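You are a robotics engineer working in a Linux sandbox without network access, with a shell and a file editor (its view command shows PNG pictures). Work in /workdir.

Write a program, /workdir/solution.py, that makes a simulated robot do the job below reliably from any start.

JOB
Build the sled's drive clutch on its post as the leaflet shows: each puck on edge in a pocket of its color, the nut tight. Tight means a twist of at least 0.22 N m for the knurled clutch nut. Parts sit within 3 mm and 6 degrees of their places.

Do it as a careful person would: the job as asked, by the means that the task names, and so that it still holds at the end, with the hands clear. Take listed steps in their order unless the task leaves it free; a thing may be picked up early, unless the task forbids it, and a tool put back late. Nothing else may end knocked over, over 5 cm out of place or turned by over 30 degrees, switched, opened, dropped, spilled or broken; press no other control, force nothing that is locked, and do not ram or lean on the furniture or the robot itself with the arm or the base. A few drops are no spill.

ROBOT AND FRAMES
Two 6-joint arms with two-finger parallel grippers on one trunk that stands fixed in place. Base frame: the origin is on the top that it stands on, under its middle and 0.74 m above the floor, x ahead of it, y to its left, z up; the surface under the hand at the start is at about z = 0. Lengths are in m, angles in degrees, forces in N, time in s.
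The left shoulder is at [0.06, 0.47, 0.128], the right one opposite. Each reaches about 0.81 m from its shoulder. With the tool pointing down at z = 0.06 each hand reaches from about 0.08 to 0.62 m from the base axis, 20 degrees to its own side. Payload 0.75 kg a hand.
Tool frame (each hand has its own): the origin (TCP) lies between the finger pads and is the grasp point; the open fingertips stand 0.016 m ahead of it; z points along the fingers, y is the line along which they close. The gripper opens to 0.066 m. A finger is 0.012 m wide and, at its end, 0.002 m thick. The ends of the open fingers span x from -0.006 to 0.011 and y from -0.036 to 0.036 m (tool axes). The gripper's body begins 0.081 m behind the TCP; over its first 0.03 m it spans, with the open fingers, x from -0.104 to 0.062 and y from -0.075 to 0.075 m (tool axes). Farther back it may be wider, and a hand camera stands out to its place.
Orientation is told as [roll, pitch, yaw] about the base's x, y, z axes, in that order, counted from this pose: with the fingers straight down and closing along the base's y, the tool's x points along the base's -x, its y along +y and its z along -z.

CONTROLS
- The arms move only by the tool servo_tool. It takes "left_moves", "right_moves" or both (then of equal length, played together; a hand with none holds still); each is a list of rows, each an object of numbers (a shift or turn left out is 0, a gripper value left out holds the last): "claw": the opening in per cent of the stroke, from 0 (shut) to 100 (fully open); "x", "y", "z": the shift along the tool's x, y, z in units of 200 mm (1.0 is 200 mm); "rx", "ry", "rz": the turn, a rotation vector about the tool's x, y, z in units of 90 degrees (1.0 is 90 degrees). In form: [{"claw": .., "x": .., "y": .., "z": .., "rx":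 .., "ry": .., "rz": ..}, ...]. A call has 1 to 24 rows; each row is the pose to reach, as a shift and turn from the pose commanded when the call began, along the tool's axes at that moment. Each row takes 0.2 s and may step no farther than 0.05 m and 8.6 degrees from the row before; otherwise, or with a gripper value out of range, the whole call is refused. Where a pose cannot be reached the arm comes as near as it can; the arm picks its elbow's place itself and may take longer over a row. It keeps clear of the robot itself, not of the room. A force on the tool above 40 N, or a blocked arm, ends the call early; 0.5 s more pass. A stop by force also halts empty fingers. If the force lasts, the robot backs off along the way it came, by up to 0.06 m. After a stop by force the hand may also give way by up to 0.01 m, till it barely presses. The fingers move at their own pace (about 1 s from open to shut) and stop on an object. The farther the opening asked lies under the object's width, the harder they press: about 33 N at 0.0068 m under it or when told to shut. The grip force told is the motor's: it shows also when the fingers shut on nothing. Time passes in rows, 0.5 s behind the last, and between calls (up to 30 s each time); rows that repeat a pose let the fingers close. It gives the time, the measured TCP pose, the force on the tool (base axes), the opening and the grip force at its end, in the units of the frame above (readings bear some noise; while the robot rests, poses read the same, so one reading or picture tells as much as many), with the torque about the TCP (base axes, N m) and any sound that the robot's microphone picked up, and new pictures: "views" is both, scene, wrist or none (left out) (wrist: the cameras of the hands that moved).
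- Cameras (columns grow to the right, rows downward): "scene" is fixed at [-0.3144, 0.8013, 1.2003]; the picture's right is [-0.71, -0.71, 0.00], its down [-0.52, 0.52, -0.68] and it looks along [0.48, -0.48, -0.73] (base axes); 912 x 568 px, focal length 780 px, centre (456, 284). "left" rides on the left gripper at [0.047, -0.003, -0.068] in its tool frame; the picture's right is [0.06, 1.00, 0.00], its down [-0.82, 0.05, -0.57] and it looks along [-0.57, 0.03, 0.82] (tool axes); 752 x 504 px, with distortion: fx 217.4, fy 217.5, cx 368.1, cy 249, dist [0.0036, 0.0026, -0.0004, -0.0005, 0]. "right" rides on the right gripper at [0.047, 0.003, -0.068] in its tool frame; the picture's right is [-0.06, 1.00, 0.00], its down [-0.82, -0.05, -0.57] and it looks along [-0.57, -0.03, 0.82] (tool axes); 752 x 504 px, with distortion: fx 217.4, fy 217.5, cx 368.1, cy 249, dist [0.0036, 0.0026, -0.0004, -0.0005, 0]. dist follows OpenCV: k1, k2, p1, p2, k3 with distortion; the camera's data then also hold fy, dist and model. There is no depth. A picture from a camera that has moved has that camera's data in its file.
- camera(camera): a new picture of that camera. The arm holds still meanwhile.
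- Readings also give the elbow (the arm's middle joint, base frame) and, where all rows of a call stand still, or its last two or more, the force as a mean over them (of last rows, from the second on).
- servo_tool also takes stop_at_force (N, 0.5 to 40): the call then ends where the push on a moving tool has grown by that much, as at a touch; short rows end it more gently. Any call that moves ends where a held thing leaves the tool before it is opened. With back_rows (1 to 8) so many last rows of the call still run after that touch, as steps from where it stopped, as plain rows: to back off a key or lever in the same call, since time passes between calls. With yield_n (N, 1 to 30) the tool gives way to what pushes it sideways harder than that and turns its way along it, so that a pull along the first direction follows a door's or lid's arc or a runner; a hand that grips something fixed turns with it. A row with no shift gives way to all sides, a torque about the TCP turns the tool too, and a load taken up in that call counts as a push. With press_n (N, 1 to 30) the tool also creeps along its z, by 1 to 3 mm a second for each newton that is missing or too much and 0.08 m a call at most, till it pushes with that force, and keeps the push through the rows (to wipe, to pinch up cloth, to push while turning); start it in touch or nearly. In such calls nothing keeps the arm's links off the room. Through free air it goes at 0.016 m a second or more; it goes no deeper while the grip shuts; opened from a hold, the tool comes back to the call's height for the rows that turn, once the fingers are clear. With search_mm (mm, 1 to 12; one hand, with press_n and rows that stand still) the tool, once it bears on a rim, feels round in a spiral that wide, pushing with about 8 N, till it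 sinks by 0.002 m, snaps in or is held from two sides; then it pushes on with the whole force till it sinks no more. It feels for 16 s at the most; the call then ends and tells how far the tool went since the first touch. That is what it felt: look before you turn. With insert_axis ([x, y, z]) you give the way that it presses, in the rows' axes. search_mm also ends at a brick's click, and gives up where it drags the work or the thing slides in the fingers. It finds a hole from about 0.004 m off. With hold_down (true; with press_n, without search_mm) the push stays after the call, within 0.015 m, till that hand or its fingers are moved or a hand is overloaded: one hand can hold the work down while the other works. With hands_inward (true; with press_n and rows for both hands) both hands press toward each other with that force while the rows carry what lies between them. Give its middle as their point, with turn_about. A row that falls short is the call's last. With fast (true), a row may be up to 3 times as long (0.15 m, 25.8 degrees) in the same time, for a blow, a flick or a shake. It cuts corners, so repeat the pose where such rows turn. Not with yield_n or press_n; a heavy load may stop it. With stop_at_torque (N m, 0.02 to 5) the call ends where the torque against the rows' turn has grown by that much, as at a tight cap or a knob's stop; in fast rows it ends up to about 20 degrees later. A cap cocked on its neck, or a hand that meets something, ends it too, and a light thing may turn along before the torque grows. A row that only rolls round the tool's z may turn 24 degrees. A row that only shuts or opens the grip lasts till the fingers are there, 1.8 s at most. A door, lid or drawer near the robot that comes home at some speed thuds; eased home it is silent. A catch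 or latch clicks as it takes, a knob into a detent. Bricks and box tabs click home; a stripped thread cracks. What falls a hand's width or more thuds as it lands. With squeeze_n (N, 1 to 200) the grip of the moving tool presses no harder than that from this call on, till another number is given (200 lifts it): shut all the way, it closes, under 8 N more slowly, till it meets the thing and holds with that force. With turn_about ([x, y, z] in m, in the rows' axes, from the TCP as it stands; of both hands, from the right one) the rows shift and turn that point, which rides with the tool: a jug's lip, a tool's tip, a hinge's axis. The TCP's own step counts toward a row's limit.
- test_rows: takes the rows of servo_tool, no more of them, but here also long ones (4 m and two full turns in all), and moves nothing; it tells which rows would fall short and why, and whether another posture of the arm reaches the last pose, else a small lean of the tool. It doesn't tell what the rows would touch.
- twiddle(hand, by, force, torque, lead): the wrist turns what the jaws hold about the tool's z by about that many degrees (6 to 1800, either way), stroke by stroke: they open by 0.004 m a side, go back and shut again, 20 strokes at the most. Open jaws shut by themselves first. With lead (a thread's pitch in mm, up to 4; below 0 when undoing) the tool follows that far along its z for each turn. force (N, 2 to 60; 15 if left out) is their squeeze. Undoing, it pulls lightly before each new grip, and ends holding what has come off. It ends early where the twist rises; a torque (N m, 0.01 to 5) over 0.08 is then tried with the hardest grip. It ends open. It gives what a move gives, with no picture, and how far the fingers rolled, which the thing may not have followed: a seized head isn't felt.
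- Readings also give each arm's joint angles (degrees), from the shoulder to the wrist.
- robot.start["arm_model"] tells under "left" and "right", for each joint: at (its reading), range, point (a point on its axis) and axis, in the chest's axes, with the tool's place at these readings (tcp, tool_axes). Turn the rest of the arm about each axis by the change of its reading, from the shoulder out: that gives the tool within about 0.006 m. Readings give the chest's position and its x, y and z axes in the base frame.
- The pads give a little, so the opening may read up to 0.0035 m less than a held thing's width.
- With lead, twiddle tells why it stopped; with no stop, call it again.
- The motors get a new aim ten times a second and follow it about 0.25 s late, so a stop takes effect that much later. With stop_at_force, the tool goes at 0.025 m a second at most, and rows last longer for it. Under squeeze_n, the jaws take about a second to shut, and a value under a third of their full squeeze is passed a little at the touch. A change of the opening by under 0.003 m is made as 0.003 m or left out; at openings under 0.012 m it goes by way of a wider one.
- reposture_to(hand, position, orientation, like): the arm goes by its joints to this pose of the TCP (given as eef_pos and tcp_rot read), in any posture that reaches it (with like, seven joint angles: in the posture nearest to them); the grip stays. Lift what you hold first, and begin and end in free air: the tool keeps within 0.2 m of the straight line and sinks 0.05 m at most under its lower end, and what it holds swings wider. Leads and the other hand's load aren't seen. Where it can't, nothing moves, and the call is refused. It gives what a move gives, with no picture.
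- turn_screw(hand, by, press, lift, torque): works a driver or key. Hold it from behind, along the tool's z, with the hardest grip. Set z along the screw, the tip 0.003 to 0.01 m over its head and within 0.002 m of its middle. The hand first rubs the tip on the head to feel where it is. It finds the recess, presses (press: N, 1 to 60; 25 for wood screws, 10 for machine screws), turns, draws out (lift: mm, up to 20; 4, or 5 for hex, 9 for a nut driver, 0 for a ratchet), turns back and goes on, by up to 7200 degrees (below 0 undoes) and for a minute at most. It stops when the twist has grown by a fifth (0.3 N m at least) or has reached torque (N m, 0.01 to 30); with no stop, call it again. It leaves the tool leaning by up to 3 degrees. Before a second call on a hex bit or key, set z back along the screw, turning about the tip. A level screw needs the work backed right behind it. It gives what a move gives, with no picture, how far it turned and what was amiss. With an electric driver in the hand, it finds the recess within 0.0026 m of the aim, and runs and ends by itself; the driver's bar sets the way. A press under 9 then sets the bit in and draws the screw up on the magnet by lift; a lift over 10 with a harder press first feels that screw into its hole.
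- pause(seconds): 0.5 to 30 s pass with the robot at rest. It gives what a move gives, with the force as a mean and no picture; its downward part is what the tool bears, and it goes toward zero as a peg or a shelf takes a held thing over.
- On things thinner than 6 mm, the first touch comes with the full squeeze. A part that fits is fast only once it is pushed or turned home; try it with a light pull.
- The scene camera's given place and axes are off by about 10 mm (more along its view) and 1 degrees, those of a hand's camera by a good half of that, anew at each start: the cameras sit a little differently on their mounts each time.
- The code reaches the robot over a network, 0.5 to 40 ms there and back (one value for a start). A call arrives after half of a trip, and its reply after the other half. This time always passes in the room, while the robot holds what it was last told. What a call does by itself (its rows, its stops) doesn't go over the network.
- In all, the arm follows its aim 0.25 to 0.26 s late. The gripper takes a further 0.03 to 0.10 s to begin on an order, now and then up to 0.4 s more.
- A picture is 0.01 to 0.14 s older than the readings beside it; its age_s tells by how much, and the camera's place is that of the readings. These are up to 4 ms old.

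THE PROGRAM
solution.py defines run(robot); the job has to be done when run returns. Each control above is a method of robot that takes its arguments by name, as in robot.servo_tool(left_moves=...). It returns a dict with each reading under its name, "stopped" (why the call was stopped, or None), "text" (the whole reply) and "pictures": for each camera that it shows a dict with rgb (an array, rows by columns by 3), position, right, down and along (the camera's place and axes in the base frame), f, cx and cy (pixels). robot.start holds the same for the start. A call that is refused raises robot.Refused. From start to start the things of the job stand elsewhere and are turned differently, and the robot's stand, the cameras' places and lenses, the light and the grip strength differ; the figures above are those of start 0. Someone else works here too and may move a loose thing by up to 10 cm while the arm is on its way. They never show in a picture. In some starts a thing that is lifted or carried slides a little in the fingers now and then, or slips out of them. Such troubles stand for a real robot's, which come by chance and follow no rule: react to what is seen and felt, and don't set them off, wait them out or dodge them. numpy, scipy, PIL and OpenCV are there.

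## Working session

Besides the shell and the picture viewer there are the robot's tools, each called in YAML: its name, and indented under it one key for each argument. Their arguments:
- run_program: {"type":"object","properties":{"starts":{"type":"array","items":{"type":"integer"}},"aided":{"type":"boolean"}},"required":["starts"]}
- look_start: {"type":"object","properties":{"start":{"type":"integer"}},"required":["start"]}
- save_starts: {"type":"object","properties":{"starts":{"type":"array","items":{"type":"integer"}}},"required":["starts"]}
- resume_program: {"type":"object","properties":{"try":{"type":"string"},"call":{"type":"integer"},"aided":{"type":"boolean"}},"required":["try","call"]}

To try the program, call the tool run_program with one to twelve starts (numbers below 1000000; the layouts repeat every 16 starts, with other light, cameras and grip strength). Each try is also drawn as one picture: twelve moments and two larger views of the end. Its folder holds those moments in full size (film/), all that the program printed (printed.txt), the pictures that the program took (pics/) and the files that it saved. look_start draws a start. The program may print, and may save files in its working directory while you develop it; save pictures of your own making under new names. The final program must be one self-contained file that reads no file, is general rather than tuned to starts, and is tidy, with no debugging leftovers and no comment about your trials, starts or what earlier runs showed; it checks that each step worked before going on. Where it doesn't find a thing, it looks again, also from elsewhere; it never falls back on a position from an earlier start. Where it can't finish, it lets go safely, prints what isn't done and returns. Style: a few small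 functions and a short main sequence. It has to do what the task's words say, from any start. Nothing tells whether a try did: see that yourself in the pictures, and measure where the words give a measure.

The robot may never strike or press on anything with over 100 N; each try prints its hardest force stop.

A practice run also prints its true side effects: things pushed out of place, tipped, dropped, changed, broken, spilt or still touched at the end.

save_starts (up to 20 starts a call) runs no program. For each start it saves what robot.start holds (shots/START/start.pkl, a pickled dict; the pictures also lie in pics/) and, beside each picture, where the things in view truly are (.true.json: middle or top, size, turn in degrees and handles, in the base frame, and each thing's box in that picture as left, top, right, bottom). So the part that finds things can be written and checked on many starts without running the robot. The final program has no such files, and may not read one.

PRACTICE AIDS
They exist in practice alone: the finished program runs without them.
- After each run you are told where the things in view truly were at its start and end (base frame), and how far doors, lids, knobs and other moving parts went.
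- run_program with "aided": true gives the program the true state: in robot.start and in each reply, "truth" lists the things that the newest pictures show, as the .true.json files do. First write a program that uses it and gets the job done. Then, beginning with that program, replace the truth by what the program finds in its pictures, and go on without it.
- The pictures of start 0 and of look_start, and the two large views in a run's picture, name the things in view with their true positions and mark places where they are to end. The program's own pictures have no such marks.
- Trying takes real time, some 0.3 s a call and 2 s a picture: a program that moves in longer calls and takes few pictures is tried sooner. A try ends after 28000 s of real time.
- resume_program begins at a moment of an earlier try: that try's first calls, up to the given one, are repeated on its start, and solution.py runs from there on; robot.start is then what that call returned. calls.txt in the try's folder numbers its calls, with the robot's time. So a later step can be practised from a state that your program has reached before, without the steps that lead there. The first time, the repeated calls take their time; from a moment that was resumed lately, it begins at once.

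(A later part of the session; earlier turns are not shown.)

```bash
cd /workdir; wc -l dev/src/*.py; cat dev/src/10_parts.py dev/src/20_view.py
```

```text
  171 dev/src/10_parts.py
  182 dev/src/20_view.py
  205 dev/src/25_find.py
  246 dev/src/30_arm.py
  238 dev/src/40_bench.py
  220 dev/src/50_handle.py
  285 dev/src/60_build.py
 1547 total
"""Builds the sled's drive clutch on its post, in the order of the leaflet.

Every part is a solid of revolution, so it is found and measured by fitting its outline to the edges in a
hand camera's picture. The same fits correct the arms' readings. The left hand does the building; the
right hand brings over what lies beyond the left one's reach.
Poses are 4 x 4 matrices in the base frame. A hand's pose is that of the point between its fingertips,
a part's pose that of the middle of its underside, with z along its axis.
"""
from contextlib import suppress
from copy import copy
from functools import partial
from itertools import product

import cv2
import numpy as np
from scipy.optimize import least_squares
from scipy.spatial.transform import Rotation

MM = 0.001
DEG = np.pi / 180
UP = np.array([0.0, 0.0, 1.0])
norm, inv = np.linalg.norm, np.linalg.inv


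class Trouble(Exception):
    """The job can't be finished."""


class Mishap(Exception):
    """A step went wrong and may be tried again."""


def pose(position=(0, 0, 0), turn=(0, 0, 0)):
    matrix = np.eye(4)
    matrix[:3, :3] = cv2.Rodrigues(np.array(turn, float))[0]
    matrix[:3, 3] = position
    return matrix


def about(axis, angle):
    return pose(turn=np.eye(3)[axis] * angle)


def carry(matrix, points):
    return np.asarray(points) @ matrix[:3, :3].T + matrix[:3, 3]


def turn_of(matrix):
    return Rotation.from_matrix(matrix[:3, :3]).as_rotvec()


def raised(matrix, height):
    return pose(UP * height) @ matrix


def angle_between(a, b):
    return np.arctan2(norm(np.cross(a, b)), np.dot(a, b))


def circle(radius, height, angles):
    return np.stack(np.broadcast_arrays(radius * np.cos(angles), radius * np.sin(angles), height), -1)


# ---------------------------------------------------------------- the parts

class Part:
    """A solid of revolution. Its profile lists (radius, height) in mm: outward, up, then inward."""

    def __init__(self, name, colour, profile, face, grip=None):
        self.name, self.colour = name, colour
        self.profile = np.array(profile, float) * MM
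        self.radius, self.height = self.profile.max(0)
        self.middle = (self.profile[:, 1].min() + self.height) / 2
        self.reversible, self.wide = len(profile) == 4, self.radius > 0.05
        self.face = np.array(face, float) * MM    # inner radius, outer radius and height of its telling face
        self.width, self.depth = np.array(grip or (0, 0)) * MM   # of the grip; depth is from the top
        widest = self.profile[self.profile[:, 0] == self.radius].mean(0) * (2, 1)
        self.girth, self.waist = (self.width, self.height - self.depth / 2) if self.wide else widest   # grip if askew
        solid = np.zeros((680, 320), np.uint8)       # its cross-section, in quarters of a millimetre
        cv2.fillPoly(solid, [np.round(self.profile / MM * 4).astype(np.int32) + (2, 40)], 1)
        solid[:, :2] = solid[:, 2:3]
        self.solid = cv2.erode(solid, np.ones((3, 3), np.uint8)) > 0

    def tilt(self, rise):
        """How far it is tipped when its axis has this upward share: rings belong upright, pucks on edge."""
        rise = np.clip(rise, -1, 1)
        return abs(np.arcsin(rise)) if self in PUCKS else np.arccos(abs(rise) if self.reversible else rise)

    def contains(self, points):
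        row = np.clip(points[..., 2] * 4 / MM + 40.5, 0, 679).astype(int)
        column = np.clip(np.hypot(points[..., 0], points[..., 1]) * 4 / MM + 2.5, 0, 319).astype(int)
        return self.solid[row, column]

    def hides(self, points, eye):
        """Which of these points (in its own frame) the part hides from the eye."""
        way = (eye - points) / norm(eye - points, axis=1, keepdims=True)
        middle, size = UP * self.middle, np.hypot(self.radius, self.height - self.middle)
        along = ((middle - points) * way).sum(1, keepdims=True)
        near = norm(points + along * way - middle, axis=1) < size
        steps = np.maximum(along[near] + np.linspace(-size, size, 100), 0.8 * MM)
        near[near] = self.contains(points[near, None] + way[near, None] * steps[..., None]).any(1)
        return near

    def outline(self, eye):
        """Points and directions of the rims and flanks that the eye sees, all in the part's frame."""
        points, ways = [], []
        bearing, distance = np.arctan2(eye[1], eye[0]), np.hypot(eye[0], eye[1])
        for (r, h), (r_next, h_next) in zip(self.profile, np.roll(self.profile, -1, 0)):
            if r > 0:
                angles = np.linspace(0, 2 * np.pi, int(20 + r / MM), endpoint=False)
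                points.append(circle(r, h, angles))
                ways.append(circle(1, 0, angles + np.pi / 2))
            if r == r_next and h_next - h > 6 * MM and distance > r > 0:
                for side in (-1, 1):
                    heights = np.linspace(h, h_next, int(6 + (h_next - h) / MM / 4))[1:-1]
                    points.append(circle(r, heights, bearing + side * np.arccos(r / distance)))
                    ways.append(np.tile(UP, (len(heights), 1)))
        points, ways = np.vstack(points), np.vstack(ways)
        seen = ~self.hides(points, eye)
        return points[seen], ways[seen]


def tube(bore, radius, low, high):
    return [(bore, low), (radius, low), (radius, high), (bore, high)]


RED, BLUE, TEAL, GREY, WARM, OTHER = range(6)
POST = Part("post", GREY, [(0, 22.6), (75, 22.6), (12.5, 35.5), (12.5, 129.7), (10.5, 131.8), (5.6, 131.8),
                           (5.6, 152), (5, 153), (0, 153)], (25, 75, 22.6))
BUSHING = Part("bronze bushing", WARM, [(13, 0), (18, 0), (18, 22), (13.8, 22)], (13.8, 18, 22), (36, 10))
WHITE_WASHER = Part("white thrust washer", GREY, tube(12.9, 22, 0.7, 3.3), (12.9, 22, 3.3), (44, 7))
SHEAVE = Part("sliding sheave", GREY, [(13, 0), (20, 0), (75, 12), (75, 52), (72.3, 52), (72.3, 17), (19, 17),
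                                       (19, 49), (17.7, 51), (14, 51)], (72, 75, 52), (38, 18))
SEAT = Part("black spring seat", GREY, tube(20, 27, 0.7, 3.3), (20, 27, 3.3), (54, 7))
SPRING = Part("clutch spring", WARM, tube(21.5, 25.5, 1.5, 22.5), (21.5, 25.5, 22.5), (51, 11))
RED_PUCK = Part("red puck", RED, tube(0, 14, -8, 8), (5, 14, 8), (16, 14))
BLUE_PUCK = Part("blue puck", BLUE, tube(0, 14, -8, 8), (5, 14, 8), (16, 14))
COLLAR = Part("stepped collar", GREY, [(13, 0), (26, 0), (26, 3.6), (17, 3.6), (17, 17.3), (15.8, 18.5), (13, 18.5)],
              (17, 26, 3.6), (34, 10))
COVER = Part("clutch cover", WARM, [(18, 0), (75, 0), (75, 2.4), (64.4, 4.2), (26, 4), (26, 15.5), (17.8, 15.5)],
             (26, 75, 2.4), (52, 9))
STEEL_WASHER = Part("steel washer", GREY, tube(6.8, 22, 0.7, 3.3), (6.8, 22, 3.3), (44, 7))
NUT = Part("clutch nut", GREY, [(6.3, 0), (13.7, 0), (13.7, 4.5), (18.8, 4.5), (18.8, 16), (6.3, 16)],
           (6.3, 18.8, 16), (38, 10))
PUCKS = (RED_PUCK, BLUE_PUCK)
THIN_RINGS = (WHITE_WASHER, SEAT, STEEL_WASHER)
RINGS = (POST, SHEAVE, COVER, BUSHING, WHITE_WASHER, SEAT, SPRING, COLLAR, STEEL_WASHER, NUT)
POCKET = np.array([(29.3, -11.65, 16.5), (65.5, 11.65, 28.6)]) * MM    # a box in the sheave; red ones at 0, 120, 240 deg
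PUCK_ORBIT = 46.5 * MM


def box_outline(corners, eye):
    """Points and directions of the edges that bound a box as the eye sees it."""
    points, ways, facing = [], [], np.array([eye < corners[0], eye > corners[1]])
    for axis, i, j in np.ndindex(3, 2, 2):
        b, c = (axis + 1) % 3, (axis + 2) % 3
        if facing[i, b] != facing[j, c]:
            edge = np.linspace(*corners, 3 + int(np.ptp(corners[:, axis]) / (2 * MM)))[1:-1]
            edge[:, b], edge[:, c] = corners[i, b], corners[j, c]
            points.append(edge)
            ways.append(np.tile(np.eye(3)[axis], (len(edge), 1)))
    return np.vstack(points), np.vstack(ways)


def joined(pieces):
    """One outline from several, each given with its pose."""
    def outline(eye):
        edges = [(place, *piece(carry(inv(place), eye))) for piece, place in pieces]
        return (np.vstack([carry(place, points) for place, points, _ in edges]),
                np.vstack([ways @ place[:3, :3].T for place, _, ways in edges]))
    return outline


# ---------------------------------------------------------------- seeing

FINGER = np.array([(11.3, 18.4, -36), (5.1, 0, 0), (-5.1, 0, 0), (-18.7, 3.75, -36)]) * MM   # outline of a tip
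FINGER_ROOT = np.array([(-33, 7.7, -74), (-33, 90, -74), (24, 90, -62), (27, 6, -62), (15, 6, -50)]) * MM


def finger_points(points, opening, side):
    return (points + (0, opening / 2, 0)) * (1, side, 1)


class View:
    """A hand camera's picture, with the place from which it was taken."""

    def __init__(self, picture, camera, hand, opening, grey=None):
        self.camera, self.hand, self.opening, self.grey = camera, hand, opening, grey
        self.focal = np.array([picture["f"], picture.get("fy", picture["f"])])
        self.centre = np.array([picture["cx"], picture["cy"]])
        self.dist = np.array(picture.get("dist", np.zeros(5)), float)
        self.show(cv2.GaussianBlur(np.float32(picture["rgb"]), (0, 0), 0.7))
        self.clear = np.zeros(self.image.shape[:2], np.float32)
        self.clear[3:-3, 3:-3] = 1

    def show(self, image):
        self.image, self.tinted = image, {}
        self.slopes = [cv2.Sobel(image, -1, *order, ksize=1) / 2 for order in ((1, 0), (0, 1))]
        self.light = cv2.GaussianBlur(image.mean(2), (0, 0), 1.5)[..., None] + 30

    def showing(self, part):
        """The view in which this part's edges show best: for a puck, one in which all but its colour is blank."""
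        if part in PUCKS and part not in self.tinted:
            red, green, blue = np.moveaxis(self.image / self.grey, 2, 0)
            tint = np.minimum(red - 2.6 * green + 1.6 * blue, 3 * (red - blue) * (1 if part.colour == RED else -1))
            self.tinted[part] = copy(self)
            self.tinted[part].show(np.dstack([np.float32(120 + 100 * np.maximum(tint, 0))] * 3))
        return self.tinted.get(part, self)

    def mask_fingers(self):
        for side in (-1, 1):
            tip = finger_points(FINGER, self.opening, side)
            root = finger_points(FINGER_ROOT, self.opening, side)
            for corners in (np.vstack([tip, root[:1], tip[1] + 1.8 * (tip[0] - tip[1])]), root):
                hull = cv2.convexHull(np.int32(self.project(carry(self.hand, corners))))
                cv2.fillPoly(self.clear, [hull], 0)
                cv2.polylines(self.clear, [hull], True, 0, 5)

    @property
    def eye(self):
        return self.camera[:3, 3]

    def project(self, points):
        local = (points - self.eye) @ self.camera[:3, :3]
        depth = np.maximum(local[..., 2], 1e-3)
        x, y = np.clip(local[..., 0] / depth, -4, 4), np.clip(local[..., 1] / depth, -4, 4)
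        k1, k2, p1, p2, k3 = self.dist
        r2 = np.minimum(x * x + y * y, 6)
        grow = 1 + r2 * (k1 + r2 * (k2 + r2 * k3))
        bent = [x * grow + 2 * p1 * x * y + p2 * (r2 + 2 * x * x), y * grow + p1 * (r2 + 2 * y * y) + 2 * p2 * x * y]
        return np.stack(bent, -1) * self.focal + self.centre

    def colours(self, points):
        """At these points: the kind of colour (-1 where hidden) and whether it is as bright as paper."""
        pixels = self.project(points)
        colour = sample(self.image, pixels)
        level = np.log((colour + 12) / (self.grey + 12))
        red, blue = level[..., 0] - level[..., 1], level[..., 2] - level[..., 1]
        black = colour.mean(-1) < 0.2 * self.grey.mean()
        kind = np.select([sample(self.clear, pixels) < 0.99, (red > 0.45) & (red + 1.6 * blue > 0.2),
                          (blue > 0.25) & (blue - red > 0.6), (red < -0.14) & (blue < 0.03),
                          black | (np.hypot(red, blue) < 0.22), blue < -0.1], [-1, RED, BLUE, TEAL, GREY, WARM], OTHER)
        return kind, (kind == GREY) & (colour.mean(-1) > 0.5 * (255 + self.grey.mean()))

    def normals(self, points, ways):
        """Where edges show in the picture, and the directions across them."""
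        pixels = self.project(points)
        along = self.project(points + 1e-4 * ways) - pixels
        return pixels, along[..., ::-1] * (1, -1) / (norm(along, axis=-1, keepdims=True) + 1e-12)

    def edge_strength(self, pixels, normals):
        """The step in colour across each normal, and the same as a share of the brightness."""
        gx, gy = (sample(slope, pixels) for slope in self.slopes)
        nx, ny = normals[..., :1], normals[..., 1:]
        across, along = norm(gx * nx + gy * ny, axis=-1), norm(gx * ny - gy * nx, axis=-1)
        return across, np.maximum(across - along, 0) / np.maximum(sample(self.light, pixels), 30)

    def find_edges(self, points, ways, reach):
        """For each model edge, the likeliest picture edge within reach (pixels), and how clear it is."""
        pixels, normals = self.normals(points, ways)
        steps = np.linspace(-reach, reach, int(8 * reach) + 1)
        trail = pixels[:, None] + steps[:, None] * normals[:, None]
        step, share = self.edge_strength(trail, normals[:, None])
        peak = np.zeros(step.shape, bool)
        peak[:, 1:-1] = (step[:, 1:-1] >= step[:, :-2]) & (step[:, 1:-1] > step[:, 2:])
        clearness = peak * share ** 2 / (share ** 2 + 0.04 ** 2) * (sample(self.clear, trail) > 0.99)
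        best = (clearness * share ** 0.3 * np.exp(-0.7 * (steps / reach) ** 2)).argmax(1)
        rows = np.arange(len(points))
        around = np.stack([step[rows, np.clip(best + k, 0, len(steps) - 1)] for k in (-3, 0, 3)])
        bend = np.minimum(around[0] - 2 * around[1] + around[2], -1e-3)
        shift = steps[best] + np.clip(0.375 * (around[0] - around[2]) / bend, -0.5, 0.5)
        found = pixels + shift[:, None] * normals
        ahead, behind = (sample(self.image, found + k * normals).mean(1) for k in (2, -2))
        glare = 0.3 * (ahead - behind) / (ahead + behind + 10)     # the bright side of an edge bleeds outward
        return found + glare[:, None] * normals, normals, clearness[rows, best]


def sample(image, pixels):
    flat = np.float32(pixels).reshape(len(pixels), -1, 2)
    values = cv2.remap(image, flat[..., 0], flat[..., 1], cv2.INTER_LINEAR)
    return values.reshape(pixels.shape[:-1] + values.shape[2:])


def hidden(view, points, covers):
    """Which of these points the covering (part, pose) pairs hide."""
    return np.any([part.hides(carry(inv(place), points), carry(inv(place), view.eye)) for part, place in covers], 0)


def visible_edges(view, outline, place, covers=()):
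    """The outline's edges (own frame) that neither the fingers nor the covers hide."""
    points, ways = outline(carry(inv(place), view.eye))
    seen = (sample(view.clear, view.project(carry(place, points))) > 0.99) & ~hidden(view, carry(place, points), covers)
    return points[seen], ways[seen]


def fit(view, outline, guess, frame, spread, shift=(0, 0, 0), covers=()):
    """Moves an outline onto the picture's edges, from the shifted guess; gives its pose and the share that matches.

    spread tells how far the guess may be off: three shifts and three turns, along and about the frame's axes.
    """
    state, spread = np.r_[shift @ frame[:3, :3], 0, 0, 0], np.array(spread, float)

    def placed(x):
        return frame @ pose(x[:3], x[3:]) @ inv(frame) @ guess

    for reach in (4, 2.5, 1.5, 1.5):
        points, ways = visible_edges(view, outline, placed(state), covers)
        if len(points) < 12:
            return placed(state), 0.0
        found, normals, weight = view.find_edges(carry(placed(state), points), ways @ placed(state)[:3, :3].T, reach)

        def gaps(x):
            return ((view.project(carry(placed(x), points)) - found) * normals).sum(1)

        gap = gaps(state)
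        slope = np.stack([(gaps(state + 1e-5 * unit) - gap) / 1e-5 for unit in np.eye(6)], 1)
        change = np.zeros(6)
        for _ in range(5):
            trust = weight / (1 + ((gap + slope @ change) / (0.3 * reach)) ** 2) * 200 / len(points)
            change = -np.linalg.solve(slope.T * trust @ slope + np.diag(spread ** -2),
                                      slope.T * trust @ gap + state / spread ** 2)
        state = state + change
    return placed(state), float(np.mean(weight * np.exp(-(gaps(state) / 0.9) ** 2)))


def best_shift(view, outline, place, shifts, covers=(), toll=0.0):
    """The one among these shifts of a pose (base axes) at which the outline meets the most edges, and how many."""
    points, ways = visible_edges(view, outline, place, covers)
    if len(points) < 12:
        return np.zeros(3), 0.0
    keep = slice(None, None, 1 + len(points) // 130)
    points, ways = carry(place, points[keep]), ways[keep] @ place[:3, :3].T
    pixels = view.project(points + shifts[:, None])
    share = view.edge_strength(pixels, view.normals(points, ways)[1])[1]
    score = (share / (share + 0.05) * sample(view.clear, pixels)).mean(1)
    return shifts[np.argmax(score * (1 - toll * norm(shifts, axis=1)))], score.max()


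def grid(*axes):
    """All points of a grid; each axis is given as (half its length, its step)."""
    ticks = [step * np.arange(-round(half / step), round(half / step) + 1) for half, step in axes]
    return np.stack(np.meshgrid(*ticks, indexing="ij"), -1).reshape(-1, len(axes))


def finger_outline(opening):
    shares = np.linspace(0.08, 0.92, 14)[:, None]
    points, ways = [], []
    for side in (-1, 1):
        corners = finger_points(FINGER, opening, side)
        for a, b, at in zip(corners, corners[1:], (shares, shares[2:-2], shares)):
            points.append(a + at * (b - a))
            ways.append(np.tile(b - a, (len(at), 1)) / norm(b - a))
    return lambda eye: (np.vstack(points), np.vstack(ways))
```

```bash
cd /workdir; cat dev/src/25_find.py dev/src/30_arm.py
```

```text
# ---------------------------------------------------------------- finding things

RAIL_TOP, PUCK_AXIS = 14 * MM, 19 * MM       # heights at which the thin rings and the pucks are laid out
TURNS = np.linspace(0, 2 * np.pi, 36, endpoint=False)


class Thing:
    """A part and where it is."""

    def __init__(self, part, place, match=0.0):
        self.part, self.place, self.match = part, place, match

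    @property
    def middle(self):
        return carry(self.place, UP * self.part.middle)

    @property
    def spot(self):
        return self.middle * (1, 1, 0)

    @property
    def face(self):
        return carry(self.place, circle(self.part.face[:2] @ (0.6, 0.4), self.part.face[2], TURNS))

    @property
    def heights(self):
        """Of its lowest and its highest point."""
        heights = carry(self.place, circle(*self.part.profile.T[..., None], TURNS))[..., 2]
        return heights.min(), heights.max()

    @property
    def askew(self):
        return self.part.tilt(self.place[2, 2]) > (25 if self.part in PUCKS else 8) * DEG

    @property
    def width(self):
        return self.part.girth if self.askew else self.part.width

    def overlaps(self, other):
        return norm(self.spot - other.spot) < 0.75 * (self.part.radius + other.part.radius)


def lying(part, point, tip, yaw):
    """The pose of a part that is tipped toward a direction and has its lowest point at this point's height."""
    thing = Thing(part, about(2, yaw * DEG) @ about(1, tip * DEG))
    return pose(point - thing.spot - UP * thing.heights[0]) @ thing.place


def resting_poses(part, point):
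    """How a part may lie after a fall: level, leaning on something, on its side or upside down."""
    tips = (0, 15) if part.wide else (0, 22, 45, 67, 90) + (158, 180) * (not part.reversible)
    steps = {0: 360, 90: 30, 180: 360}
    return [lying(part, point, tip, yaw) for tip in tips
            for yaw in range(0, 180 if tip == 90 and part.reversible else 360, steps.get(tip, 45))]


def cells_around(middle, half, step):
    ticks = np.arange(-half, half, step)
    return np.stack(np.broadcast_arrays(middle[0] + ticks[:, None], middle[1] + ticks, middle[2]), -1)


def peaks(cells, score, least, count):
    found = (score == cv2.dilate(score, np.ones((11, 11)))) & (score > least)
    return cells[found][np.argsort(-score[found])[:count]]


def ring_guesses(view, part, middle):
    """Poses at which the picture, seen from above, has rims like those of the part's face."""
    step, height = part.radius / 12, RAIL_TOP * (part in THIN_RINGS)
    cells = cells_around(middle + UP * (height + part.face[2]), 0.34, step)
    pixels = view.project(cells)
    image = cv2.GaussianBlur(sample(view.image, pixels), (0, 0), 0.7)
    slope = np.gradient(image, axis=0) + 1j * np.gradient(image, axis=1)
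    clear = cv2.erode(np.uint8(sample(view.clear, pixels) > 0.99), np.ones((3, 3)))
    edges = clear * (slope ** 2).sum(2) / ((abs(slope) ** 2).sum(2) + (0.06 * (image.mean(2) + 30)) ** 2)
    x, y = np.mgrid[-15:16, -15:16]
    rims = sum(np.exp(-(np.hypot(x, y) - r / step) ** 2 / 1.5) for r in part.face[:2])
    rims = rims / rims.sum() * np.exp(2j * np.arctan2(y, x))
    score = cv2.filter2D(edges.real.copy(), -1, rims.real) + cv2.filter2D(edges.imag.copy(), -1, rims.imag)
    return [pose(cell - UP * part.face[2]) for cell in peaks(cells, score, 0.18, 5)]


def likeliest(view, part, places, doubt, covers=()):
    """These poses, each shifted to where it meets the most edges, as things; the best first."""
    step = 1.5 * norm(places[0][:3, 3] - view.eye) / view.focal[0]
    shifts, things = grid((doubt, step), (doubt, step), (0, 1)), []
    for place in places:
        shift, score = best_shift(view.showing(part), part.outline, place, shifts, covers)
        things.append(Thing(part, pose(shift) @ place, score))
    return sorted(things, key=lambda thing: -thing.match)


def puck_guesses(view, part, middle):
    """Poses, on edge or flat, for the patches that have a puck's colour."""
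    cells = cells_around(middle + UP * PUCK_AXIS, 0.34, 3 * MM)
    share = cv2.GaussianBlur(np.float32(view.colours(cells)[0] == part.colour), (0, 0), 3)
    guesses = []
    for cell in peaks(cells, share, 0.35, 9):
        places = [lying(part, cell - UP * part.radius, 90, yaw) for yaw in range(0, 180, 30)]
        guesses.append(likeliest(view, part, places + [lying(part, cell * (1, 1, 0), 0, 0)], 12 * MM)[0].place)
    return guesses


def colour_share(view, thing, covers=()):
    """How much of its face shows in its own colour; pucks are seen by their colour anyway."""
    kinds = view.colours(thing.face)[0]
    kinds = kinds[(kinds >= 0) & ~hidden(view, thing.face, covers)]
    return 1.0 if thing.part in PUCKS else np.sum(kinds == thing.part.colour) / max(1, len(kinds))


def is_side_on(view, thing):
    """Whether a ring is seen from its side, so that any straight edge would pass for its rims."""
    return thing.part in RINGS and abs(np.cos(angle_between(thing.place[:3, 2], thing.middle - view.eye))) < 0.35


def merit(view, thing, covers=()):
    """The match, less what speaks against it. A slanted thin ring looks much like a level one."""
    side_on = thing.askew and is_side_on(view, thing)
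    slanted = thing.askew and thing.part in THIN_RINGS
    buried = sum(np.mean(part.contains(carry(inv(place), thing.face))) for part, place in covers) > 0.2
    discoloured = colour_share(view, thing, covers) < 0.4
    return thing.match - 0.25 * side_on * (1 + slanted) - 0.12 * slanted - 0.3 * buried - 0.15 * discoloured


def is_plausible(view, thing):
    """Whether it is near and mostly in view, has its colour, and has the table around it and not a leaflet."""
    part, place = thing.part, thing.place
    shown = len(visible_edges(view, part.outline, place)[0]) / len(part.outline(carry(inv(place), view.eye))[0])
    around, paper = view.colours(thing.spot + circle(part.radius + np.array([[0.012], [0.02], [0.03]]), 0, TURNS))
    seen = max(1, np.sum(around >= 0))
    return (merit(view, thing) > 0.33 and shown > 0.5 and norm(thing.spot - view.eye) < 0.46 + part.radius
            and colour_share(view, thing) > 0.4 and np.sum(around == GREY) > 0.15 * seen and np.sum(paper) < 0.5 * seen)


def measure(view, part, guess, doubt, rise, covers=()):
    """Searches around a guess that may be off by the doubt, and by the rise in height; then fits the outline."""
    view, thing = view.showing(part), Thing(part, guess)
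    step = max(1.3 * norm(thing.middle - view.eye) / view.focal[0], doubt / 16)
    shifts = grid((doubt, step), (doubt, step), (min(rise, doubt), 3 * step))
    tipping = 10 * DEG if 0.1 < abs(guess[2, 2]) < 0.99 else 2 * rise
    return Thing(part, *fit(view, part.outline, guess, pose(thing.middle), [0.02, 0.02, rise / 3, tipping, tipping, 0.2],
                            best_shift(view, part.outline, guess, shifts, covers)[0], covers))


def identify(view, part, points, doubt, covers=()):
    """The best fit of a part that may lie in any way near one of these points."""
    places = [place for point in points for place in resting_poses(part, point)]
    rank = partial(merit, view, covers=covers)
    guesses = sorted(likeliest(view, part, places, doubt, covers), key=rank)[-8:]
    return max((measure(view, part, guess.place, 3 * MM, 0.012, covers) for guess in guesses), key=rank)


def middle_of(view):
    return (view.eye - 0.08 * view.hand[:3, 0]) * (1, 1, 0)


def find_parts(view, parts, rise):
    """The parts that a view shows lying in the usual way. Where several would fit one spot, the best fit counts."""
    found = [measure(view, part, guess, 0.3 * part.radius, rise) for part in parts
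             for guess in (puck_guesses if part in PUCKS else ring_guesses)(view, part, middle_of(view))]
    return without_rivals([thing for thing in found if is_plausible(view, thing)])


def find_fallen(view, part, known):
    """A slow search for a part that may lie in any way, on the table between the known obstacles."""
    def is_free(spot, margin):
        return clearance(spot[None] - UP, known) > margin
    spots = [spot for spot in middle_of(view) + grid((0.2, 0.04), (0.2, 0.04), (0, 1)) if is_free(spot, -0.015)]
    busy = [spot for spot in spots if likeliest(view, part, [lying(part, spot, 0, 0)], 0.02)[0].match > 0.2]
    found = [identify(view, part, [spot], 0.021) for spot in busy]
    return [thing for thing in found
            if thing.match > 0.47 and is_free(thing.spot, 0) and is_plausible(view, thing) and not is_side_on(view, thing)]


def without_rivals(things):
    kept = []
    for thing in sorted(things, key=lambda thing: (thing.part.wide, thing.match), reverse=True):
        if not any(thing.overlaps(other) for other in kept):
            kept.append(thing)
    return kept


def leaflet_feet(kind, light, grey):
    """Long straight steps from the table's grey up to a brighter grey beyond it, in a picture seen from above."""
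    before, beyond = np.roll(light, 1, 0), np.roll(light, -1, 0)
    step = (beyond > 1.08 * before) & (beyond > grey) & (np.roll(kind, 2, 0) == GREY) & (np.roll(kind, -1, 0) == GREY)
    return cv2.morphologyEx(cv2.dilate(np.uint8(step), np.ones((3, 1))), cv2.MORPH_OPEN, np.ones((1, 25)))


def map_table(views):
    """The cells of the table that are the foot of a leaflet, teal (the idler's parts) and wood (rack and rail)."""
    cells = cells_around(np.array([0.4, 0, 0]), 0.8, 4 * MM)[100:290]
    votes, total = np.zeros((3,) + cells.shape[:2]), 1e-9
    for view in views:
        kind = view.colours(cells)[0]
        foot = leaflet_feet(kind, sample(view.image, view.project(cells)).mean(2), view.grey.mean())
        weight = cv2.erode(np.uint8(kind >= 0), np.ones((7, 7))) / norm(cells - view.eye, axis=2) ** 4
        votes, total = votes + weight * np.stack([foot, kind == TEAL, kind == WARM]), total + weight
    foot, teal, wood = votes / total > 0.3
    _, labels, sizes, _ = cv2.connectedComponentsWithStats(cv2.dilate(np.uint8(foot), np.ones((3, 9))))
    foot &= sizes[labels, cv2.CC_STAT_WIDTH] > 60
    teal = cv2.morphologyEx(np.uint8(teal), cv2.MORPH_OPEN, np.ones((3, 3))) > 0
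    return [cells[::3, ::3][found[::3, ::3]] for found in (foot, teal, wood)]


# ---------------------------------------------------------------- the arms

UPPER_ARM, FOREARM, WRIST_TO_TCP = 0.3059, 0.3000, 0.1997
TIPS = pose((3 * MM, 0, 16 * MM))            # the fingertips in the tool frame
DOWN = np.diag([-1.0, 1.0, -1.0, 1.0])       # the tool pointing down
LOWEST = np.array([-170, -85, 14, -165, 25, -168]) * DEG
HIGHEST = np.array([170, 79, 160, 165, 123, 168]) * DEG
FULL_OPENING = 0.066


def hand_pose(position, yaw, lean=0.0):
    """Fingers down, turned by the yaw; with lean they point away from the camera's side."""
    return pose(position) @ about(2, yaw) @ about(1, -lean) @ DOWN


class Arm:
    """One arm. Joints: bearing, upper arm from upright, elbow, forearm roll, wrist pitch, wrist roll."""

    def __init__(self, robot, side):
        self.robot, self.side = robot, side
        self.shoulder = np.array([0.06, 0.47 if side == "left" else -0.47, 0.128])
        self.error = np.zeros(8)       # six joint offsets and two sags, which the readings lack
        self.sightings = []            # what calibrate() goes by
        self.read(robot.start)
        picture = robot.start["pictures"][side]
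        camera = pose(picture["position"])
        camera[:3, :3] = Rotation.from_matrix(np.c_[picture["right"], picture["down"], picture["along"]]).as_matrix()
        self.mount = inv(self.forward(self.joints) @ TIPS) @ camera
        self.bias = np.zeros(6)        # what the commands need beyond friction, as with a load
        self.held = None               # the thing in the fingers, placed in the hand's frame
        self.grip = 0.0                # the opening at which the fingers took it
        self.reset()

    def read(self, reply):
        tool = pose(reply[self.side + "_eef_pos"])
        tool[:3, :3] = Rotation.from_euler("xyz", reply[self.side + "_tcp_rot"], degrees=True).as_matrix()
        self.joints = self.inverse(tool @ DOWN)
        self.opening = reply[self.side + "_opening"]
        self.reply = reply

    def forward(self, q):
        elbow = pose(self.shoulder) @ about(2, q[0]) @ about(1, q[1]) @ pose(UP * UPPER_ARM)
        wrist = elbow @ about(1, q[2]) @ pose(UP * FOREARM)
        return wrist @ about(2, q[3]) @ about(1, q[4]) @ about(2, q[5]) @ pose(UP * WRIST_TO_TCP)

    def forearm(self, hand):
        """Points along the middle of the arm, from the wrist back to the middle of the upper arm."""
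        q = self.inverse(hand @ inv(TIPS))
        upper = carry(about(2, q[0]) @ about(1, q[1]), UP * UPPER_ARM)
        wrist = carry(hand @ inv(TIPS), -UP * WRIST_TO_TCP)
        return np.vstack([np.linspace(wrist, self.shoulder + upper, 16), self.shoulder + np.linspace(upper, upper / 2, 8)])

    def inverse(self, tool):
        """The joints for a tool pose; beyond reach, the elbow comes out straight."""
        x, y, z = carry(tool, -UP * WRIST_TO_TCP) - self.shoulder
        elbow = np.arccos(np.clip((x * x + y * y + z * z - UPPER_ARM ** 2 - FOREARM ** 2)
                                  / (2 * UPPER_ARM * FOREARM), -1, 1))
        bearing = np.arctan2(y, x)
        upper = np.arctan2(np.hypot(x, y), z) - np.arctan2(FOREARM * np.sin(elbow), UPPER_ARM + FOREARM * np.cos(elbow))
        wrist = (about(1, -upper - elbow) @ about(2, -bearing) @ tool)[:3, :3]
        return np.array([bearing, upper, elbow, np.arctan2(wrist[1, 2], wrist[0, 2]),
                         np.arccos(np.clip(wrist[2, 2], -1, 1)), np.arctan2(wrist[2, 1], -wrist[2, 0])])

    @staticmethod
    def levers(q):
        """How hard the arm's weight turns the shoulder and the elbow."""
        return 1.5 * np.sin(q[1]) + np.sin(q[1] + q[2]), np.sin(q[1] + q[2])

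    def friction(self, q):
        """The middle and half the width of the band in which a command doesn't move each joint."""
        half = np.array([0.2, 0.25 + 0.42 * abs(self.levers(q)[0]), 0.38, 0.1, 0.2, 0.17]) * DEG
        return half * (0, -1, -1, 0, 0, 0), half

    def bend(self, q, error):
        return error[:6] + np.r_[0, error[6:] * self.levers(q), 0, 0, 0]

    def hand_at(self, q, error=None):
        return self.forward(q + self.bend(q, self.error if error is None else error)) @ TIPS

    @property
    def hand(self):
        return self.hand_at(self.joints)

    @property
    def holds(self):
        return self.held is not None and abs(self.opening - self.grip) < 3 * MM

    def joints_for(self, hand):
        true = self.inverse(hand @ inv(TIPS))
        return true - self.bend(true - self.bend(true, self.error), self.error)

    def reaches(self, hand, margin=0.0):
        q = self.joints_for(hand)
        return bool(np.all(q > LOWEST + margin * np.array([0, 0, 1, 0, 0, 0])) and np.all(q < HIGHEST)
                    and self.inverse(hand @ inv(TIPS))[2] > 0)

    def within_reach(self, hand):
        """The pose, drawn toward the shoulder if the arm would have to stretch for it."""
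        x, y, z = carry(hand @ inv(TIPS), -UP * WRIST_TO_TCP) - self.shoulder
        elbow = LOWEST[2] + self.error[2] + self.error[7]
        limit = np.sqrt(UPPER_ARM ** 2 + FOREARM ** 2 + 2 * UPPER_ARM * FOREARM * np.cos(elbow) - z * z)
        return pose(np.array([x, y, 0]) * min(0, limit / np.hypot(x, y) - 1)) @ hand

    def bearing(self, point):
        return np.arctan2(point[1] - self.shoulder[1], point[0] - self.shoulder[0])

    def reset(self):
        """Gives the motors a known aim again, since rows count from the last one."""
        self.command = self.joints + self.friction(self.joints)[0] + self.bias
        tool = self.forward(self.command)
        turn = Rotation.from_matrix((tool @ DOWN)[:3, :3]).as_euler("xyz", degrees=True)
        self.read(self.robot.reposture_to(hand=self.side, position=tool[:3, 3].tolist(), orientation=turn.tolist(),
                                          like=self.reply[self.side + "_joint angles"]))

    def send(self, commands, claw=None):
        """Plays joint commands as rows; a step that is long for the tool, or for a joint, takes several."""
        path = [self.command]
        for q in commands:
            step = inv(self.forward(path[-1])) @ self.forward(q)
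            size = max(norm(step[:3, 3]) / 0.04, norm(turn_of(step)) / (8 * DEG), abs(q - path[-1]).max() / (8 * DEG))
            path.extend(np.linspace(path[-1], q, 2 + int(size))[1:])
        for first in range(1, len(path), 24):
            origin, rows = inv(self.forward(self.command)), []
            for self.command in path[first:first + 24]:
                step = origin @ self.forward(self.command)
                values = np.r_[step[:3, 3] / 0.2, turn_of(step) / (90 * DEG)]
                rows.append(dict(zip(("x", "y", "z", "rx", "ry", "rz"), values.tolist())))
                if claw is not None:
                    rows[-1]["claw"] = float(np.clip(100 * claw / FULL_OPENING, 0, 100))
            self.read(self.robot.servo_tool(**{self.side + "_moves": rows}))
            if self.reply["stopped"]:
                raise Mishap(f"the {self.side} arm was {self.reply['stopped'].split(';')[0]}")
            if "out of reach" in self.reply["text"]:
                raise Mishap(f"the {self.side} arm fell short")

    def follow(self, path, claw=None, touching=False):
        """Takes the joints along a path, leading each by its friction, and learns from what they miss."""
        commands, last, way = [], self.joints, np.zeros(6)
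        for q in path:
            moving = abs(q - last) > 0.05 * DEG
            way, last = np.where(moving, np.sign(q - last), way), np.where(moving, q, last)
            middle, half = self.friction(q)
            commands.append(q + middle + way * half + self.bias)
        self.send(commands + [commands[-1]] * 2 + [q + middle + self.bias], claw)
        if not touching:
            miss = abs(way) * (q - self.joints)
            self.bias = self.bias + 0.8 * miss - 0.55 * np.clip(miss, -0.3 * DEG, 0.3 * DEG)    # less from mere scatter

    def line(self, start, goal, step):
        """Joints along the straight way between two poses; the hand turns the way its wrist can."""
        q_start, q_goal = self.joints_for(start), self.joints_for(goal)
        yaw = (q_goal - q_start) @ (1, 0, 0, 0, 0, -1)
        rest = turn_of(inv(start) @ about(2, -yaw) @ goal)
        count = int(max(norm(goal[:3, 3] - start[:3, 3]) / step, (abs(yaw) + norm(rest)) / (6 * DEG))) + 1
        for share in np.arange(1, count + 1) / count:
            hand = about(2, share * yaw) @ start @ pose(turn=share * rest)
            hand[:3, 3] = start[:3, 3] + share * (goal[:3, 3] - start[:3, 3])
            yield np.clip(self.joints_for(self.within_reach(hand)), LOWEST - DEG, HIGHEST)

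    def move(self, *goals, step=0.022, claw=None, touching=False):
        starts = (self.hand,) + goals
        self.follow([q for a, b in zip(starts, goals) for q in self.line(a, b, step)], claw, touching)

    def touch_down(self, goal, doubt):
        """Steps down till a surface within the doubt of the goal holds the hand back, then stops pressing on it."""
        for height in np.arange(doubt, -doubt - 5 * MM, -2.5 * MM):
            before = self.hand[2, 3]
            self.move(raised(goal, height), step=5 * MM, touching=height < doubt)
            if self.hand[2, 3] > max(before - 1.5 * MM, goal[2, 3] + height + 4 * MM):
                break
        self.follow([self.joints], touching=True)

    def settle(self, goal, tolerance):
        """Brings what the hand holds close to its goal. A joint scatters when it moves, so few are moved."""
        point = self.held.place[:, 3] if self.held else np.eye(4)[3]
        nudges = np.eye(6)[[0, 1, 4]] * 1e-4
        for _ in range(12):
            effects = np.array([(self.hand_at(self.joints + nudge) - self.hand) @ point for nudge in nudges])[:, :3]
            shares = ((goal - self.hand) @ point)[:3] @ inv(effects)
            needed = abs(shares) * norm(effects, axis=1) > tolerance * np.array([1, 4, 1])
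            if not needed.any():
                return
            self.follow([self.joints + shares * needed @ nudges])

    def dip_to(self, goal):
        """Goes down to the goal's height by the shoulder alone, which near the shoulder's own height is straight."""
        drop = self.hand[2, 3] - goal[2, 3]
        turn = np.eye(6)[1] * drop / norm((goal[:3, 3] - self.shoulder)[:2])
        self.follow([self.joints + turn * share for share in np.linspace(0, 1, 8)[1:]], touching=True)

    def roll_by(self, angle):
        self.send([self.command + np.eye(6)[5] * angle * share for share in (0.25, 0.5, 0.75, 1, 1, 1)])

    def set_jaws(self, opening):
        self.send([self.command] * 6, opening)

    def picture(self):
        return self.robot.camera(camera=self.side)["pictures"][self.side]

    def view_of(self, picture, joints):
        hand = self.hand_at(joints)
        view = View(picture, hand @ self.mount, hand, self.opening, self.grey)
        view.mask_fingers()
        view.joints = joints
        return view

    def look(self):
        return self.view_of(self.picture(), self.joints)

    def find_mount(self, pictures):
        """Finds how the camera sits on the hand: in the mean of several pictures only the fingers are sharp."""
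        mean = dict(pictures[0], rgb=np.mean([picture["rgb"] for picture in pictures], 0))
        view, outline = View(mean, self.mount, np.eye(4), self.opening), finger_outline(self.opening)
        shifts = grid((12 * MM, 0.8 * MM), (12 * MM, 0.8 * MM), (24 * MM, 2 * MM)) @ self.mount[:3, :3].T
        shift = best_shift(view, outline, np.eye(4), shifts)[0]
        hand, match = fit(view, outline, np.eye(4), np.eye(4), [0.01] * 3 + [0.3 * DEG] * 3, shift)
        if match < 0.4:
            raise Mishap(f"the {self.side} camera doesn't show the fingers")
        self.mount = inv(hand) @ self.mount
        self.grey = np.median([picture["rgb"][:200] for picture in pictures], (0, 1, 2))   # mostly the table

    def note(self, view, thing, height, landmark=None):
        """Keeps a sighting of a thing that is known to stand level at this height, for calibrate()."""
        part = thing.part
        middle = thing.place @ pose(UP * part.face[2])
        spread = 0.5 * MM + 0.3 * norm(middle[:3, 3] - view.eye) ** 2 / view.focal[0] / part.radius
        self.sightings.append((view.joints, inv(view.hand) @ middle, height + part.face[2], spread,
                               part.wide, landmark))

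    def calibrate(self, known=()):
        """Finds the joint errors by which sighted things stand level, at their heights, and stay in one place."""
        def misfit(error):
            rows, landmarks = [error / (np.array([1, 1.5, 1.5, 1.5, 1.5, 1.5, 0.7, 0.7]) * DEG)], {}
            for joints, seen, height, spread, wide, landmark in self.sightings:
                place = self.hand_at(joints, error) @ seen
                rows.append(np.r_[(place[2, 3] - height) / spread, wide * place[:2, 2] / (spread * 8)])
                if landmark:
                    landmarks.setdefault(landmark, []).append((*place[:2, 3], 1 / spread))
            for landmark, places in landmarks.items():
                places = np.array(places)
                middle = known[landmark][:2] if landmark in known else np.average(places[:, :2], 0, places[:, 2] ** 2)
                rows.append(((places[:, :2] - middle) * places[:, 2:]).ravel())
            return np.concatenate(rows)
        self.error = least_squares(misfit, self.error, loss="soft_l1", x_scale=DEG, max_nfev=25).x
```

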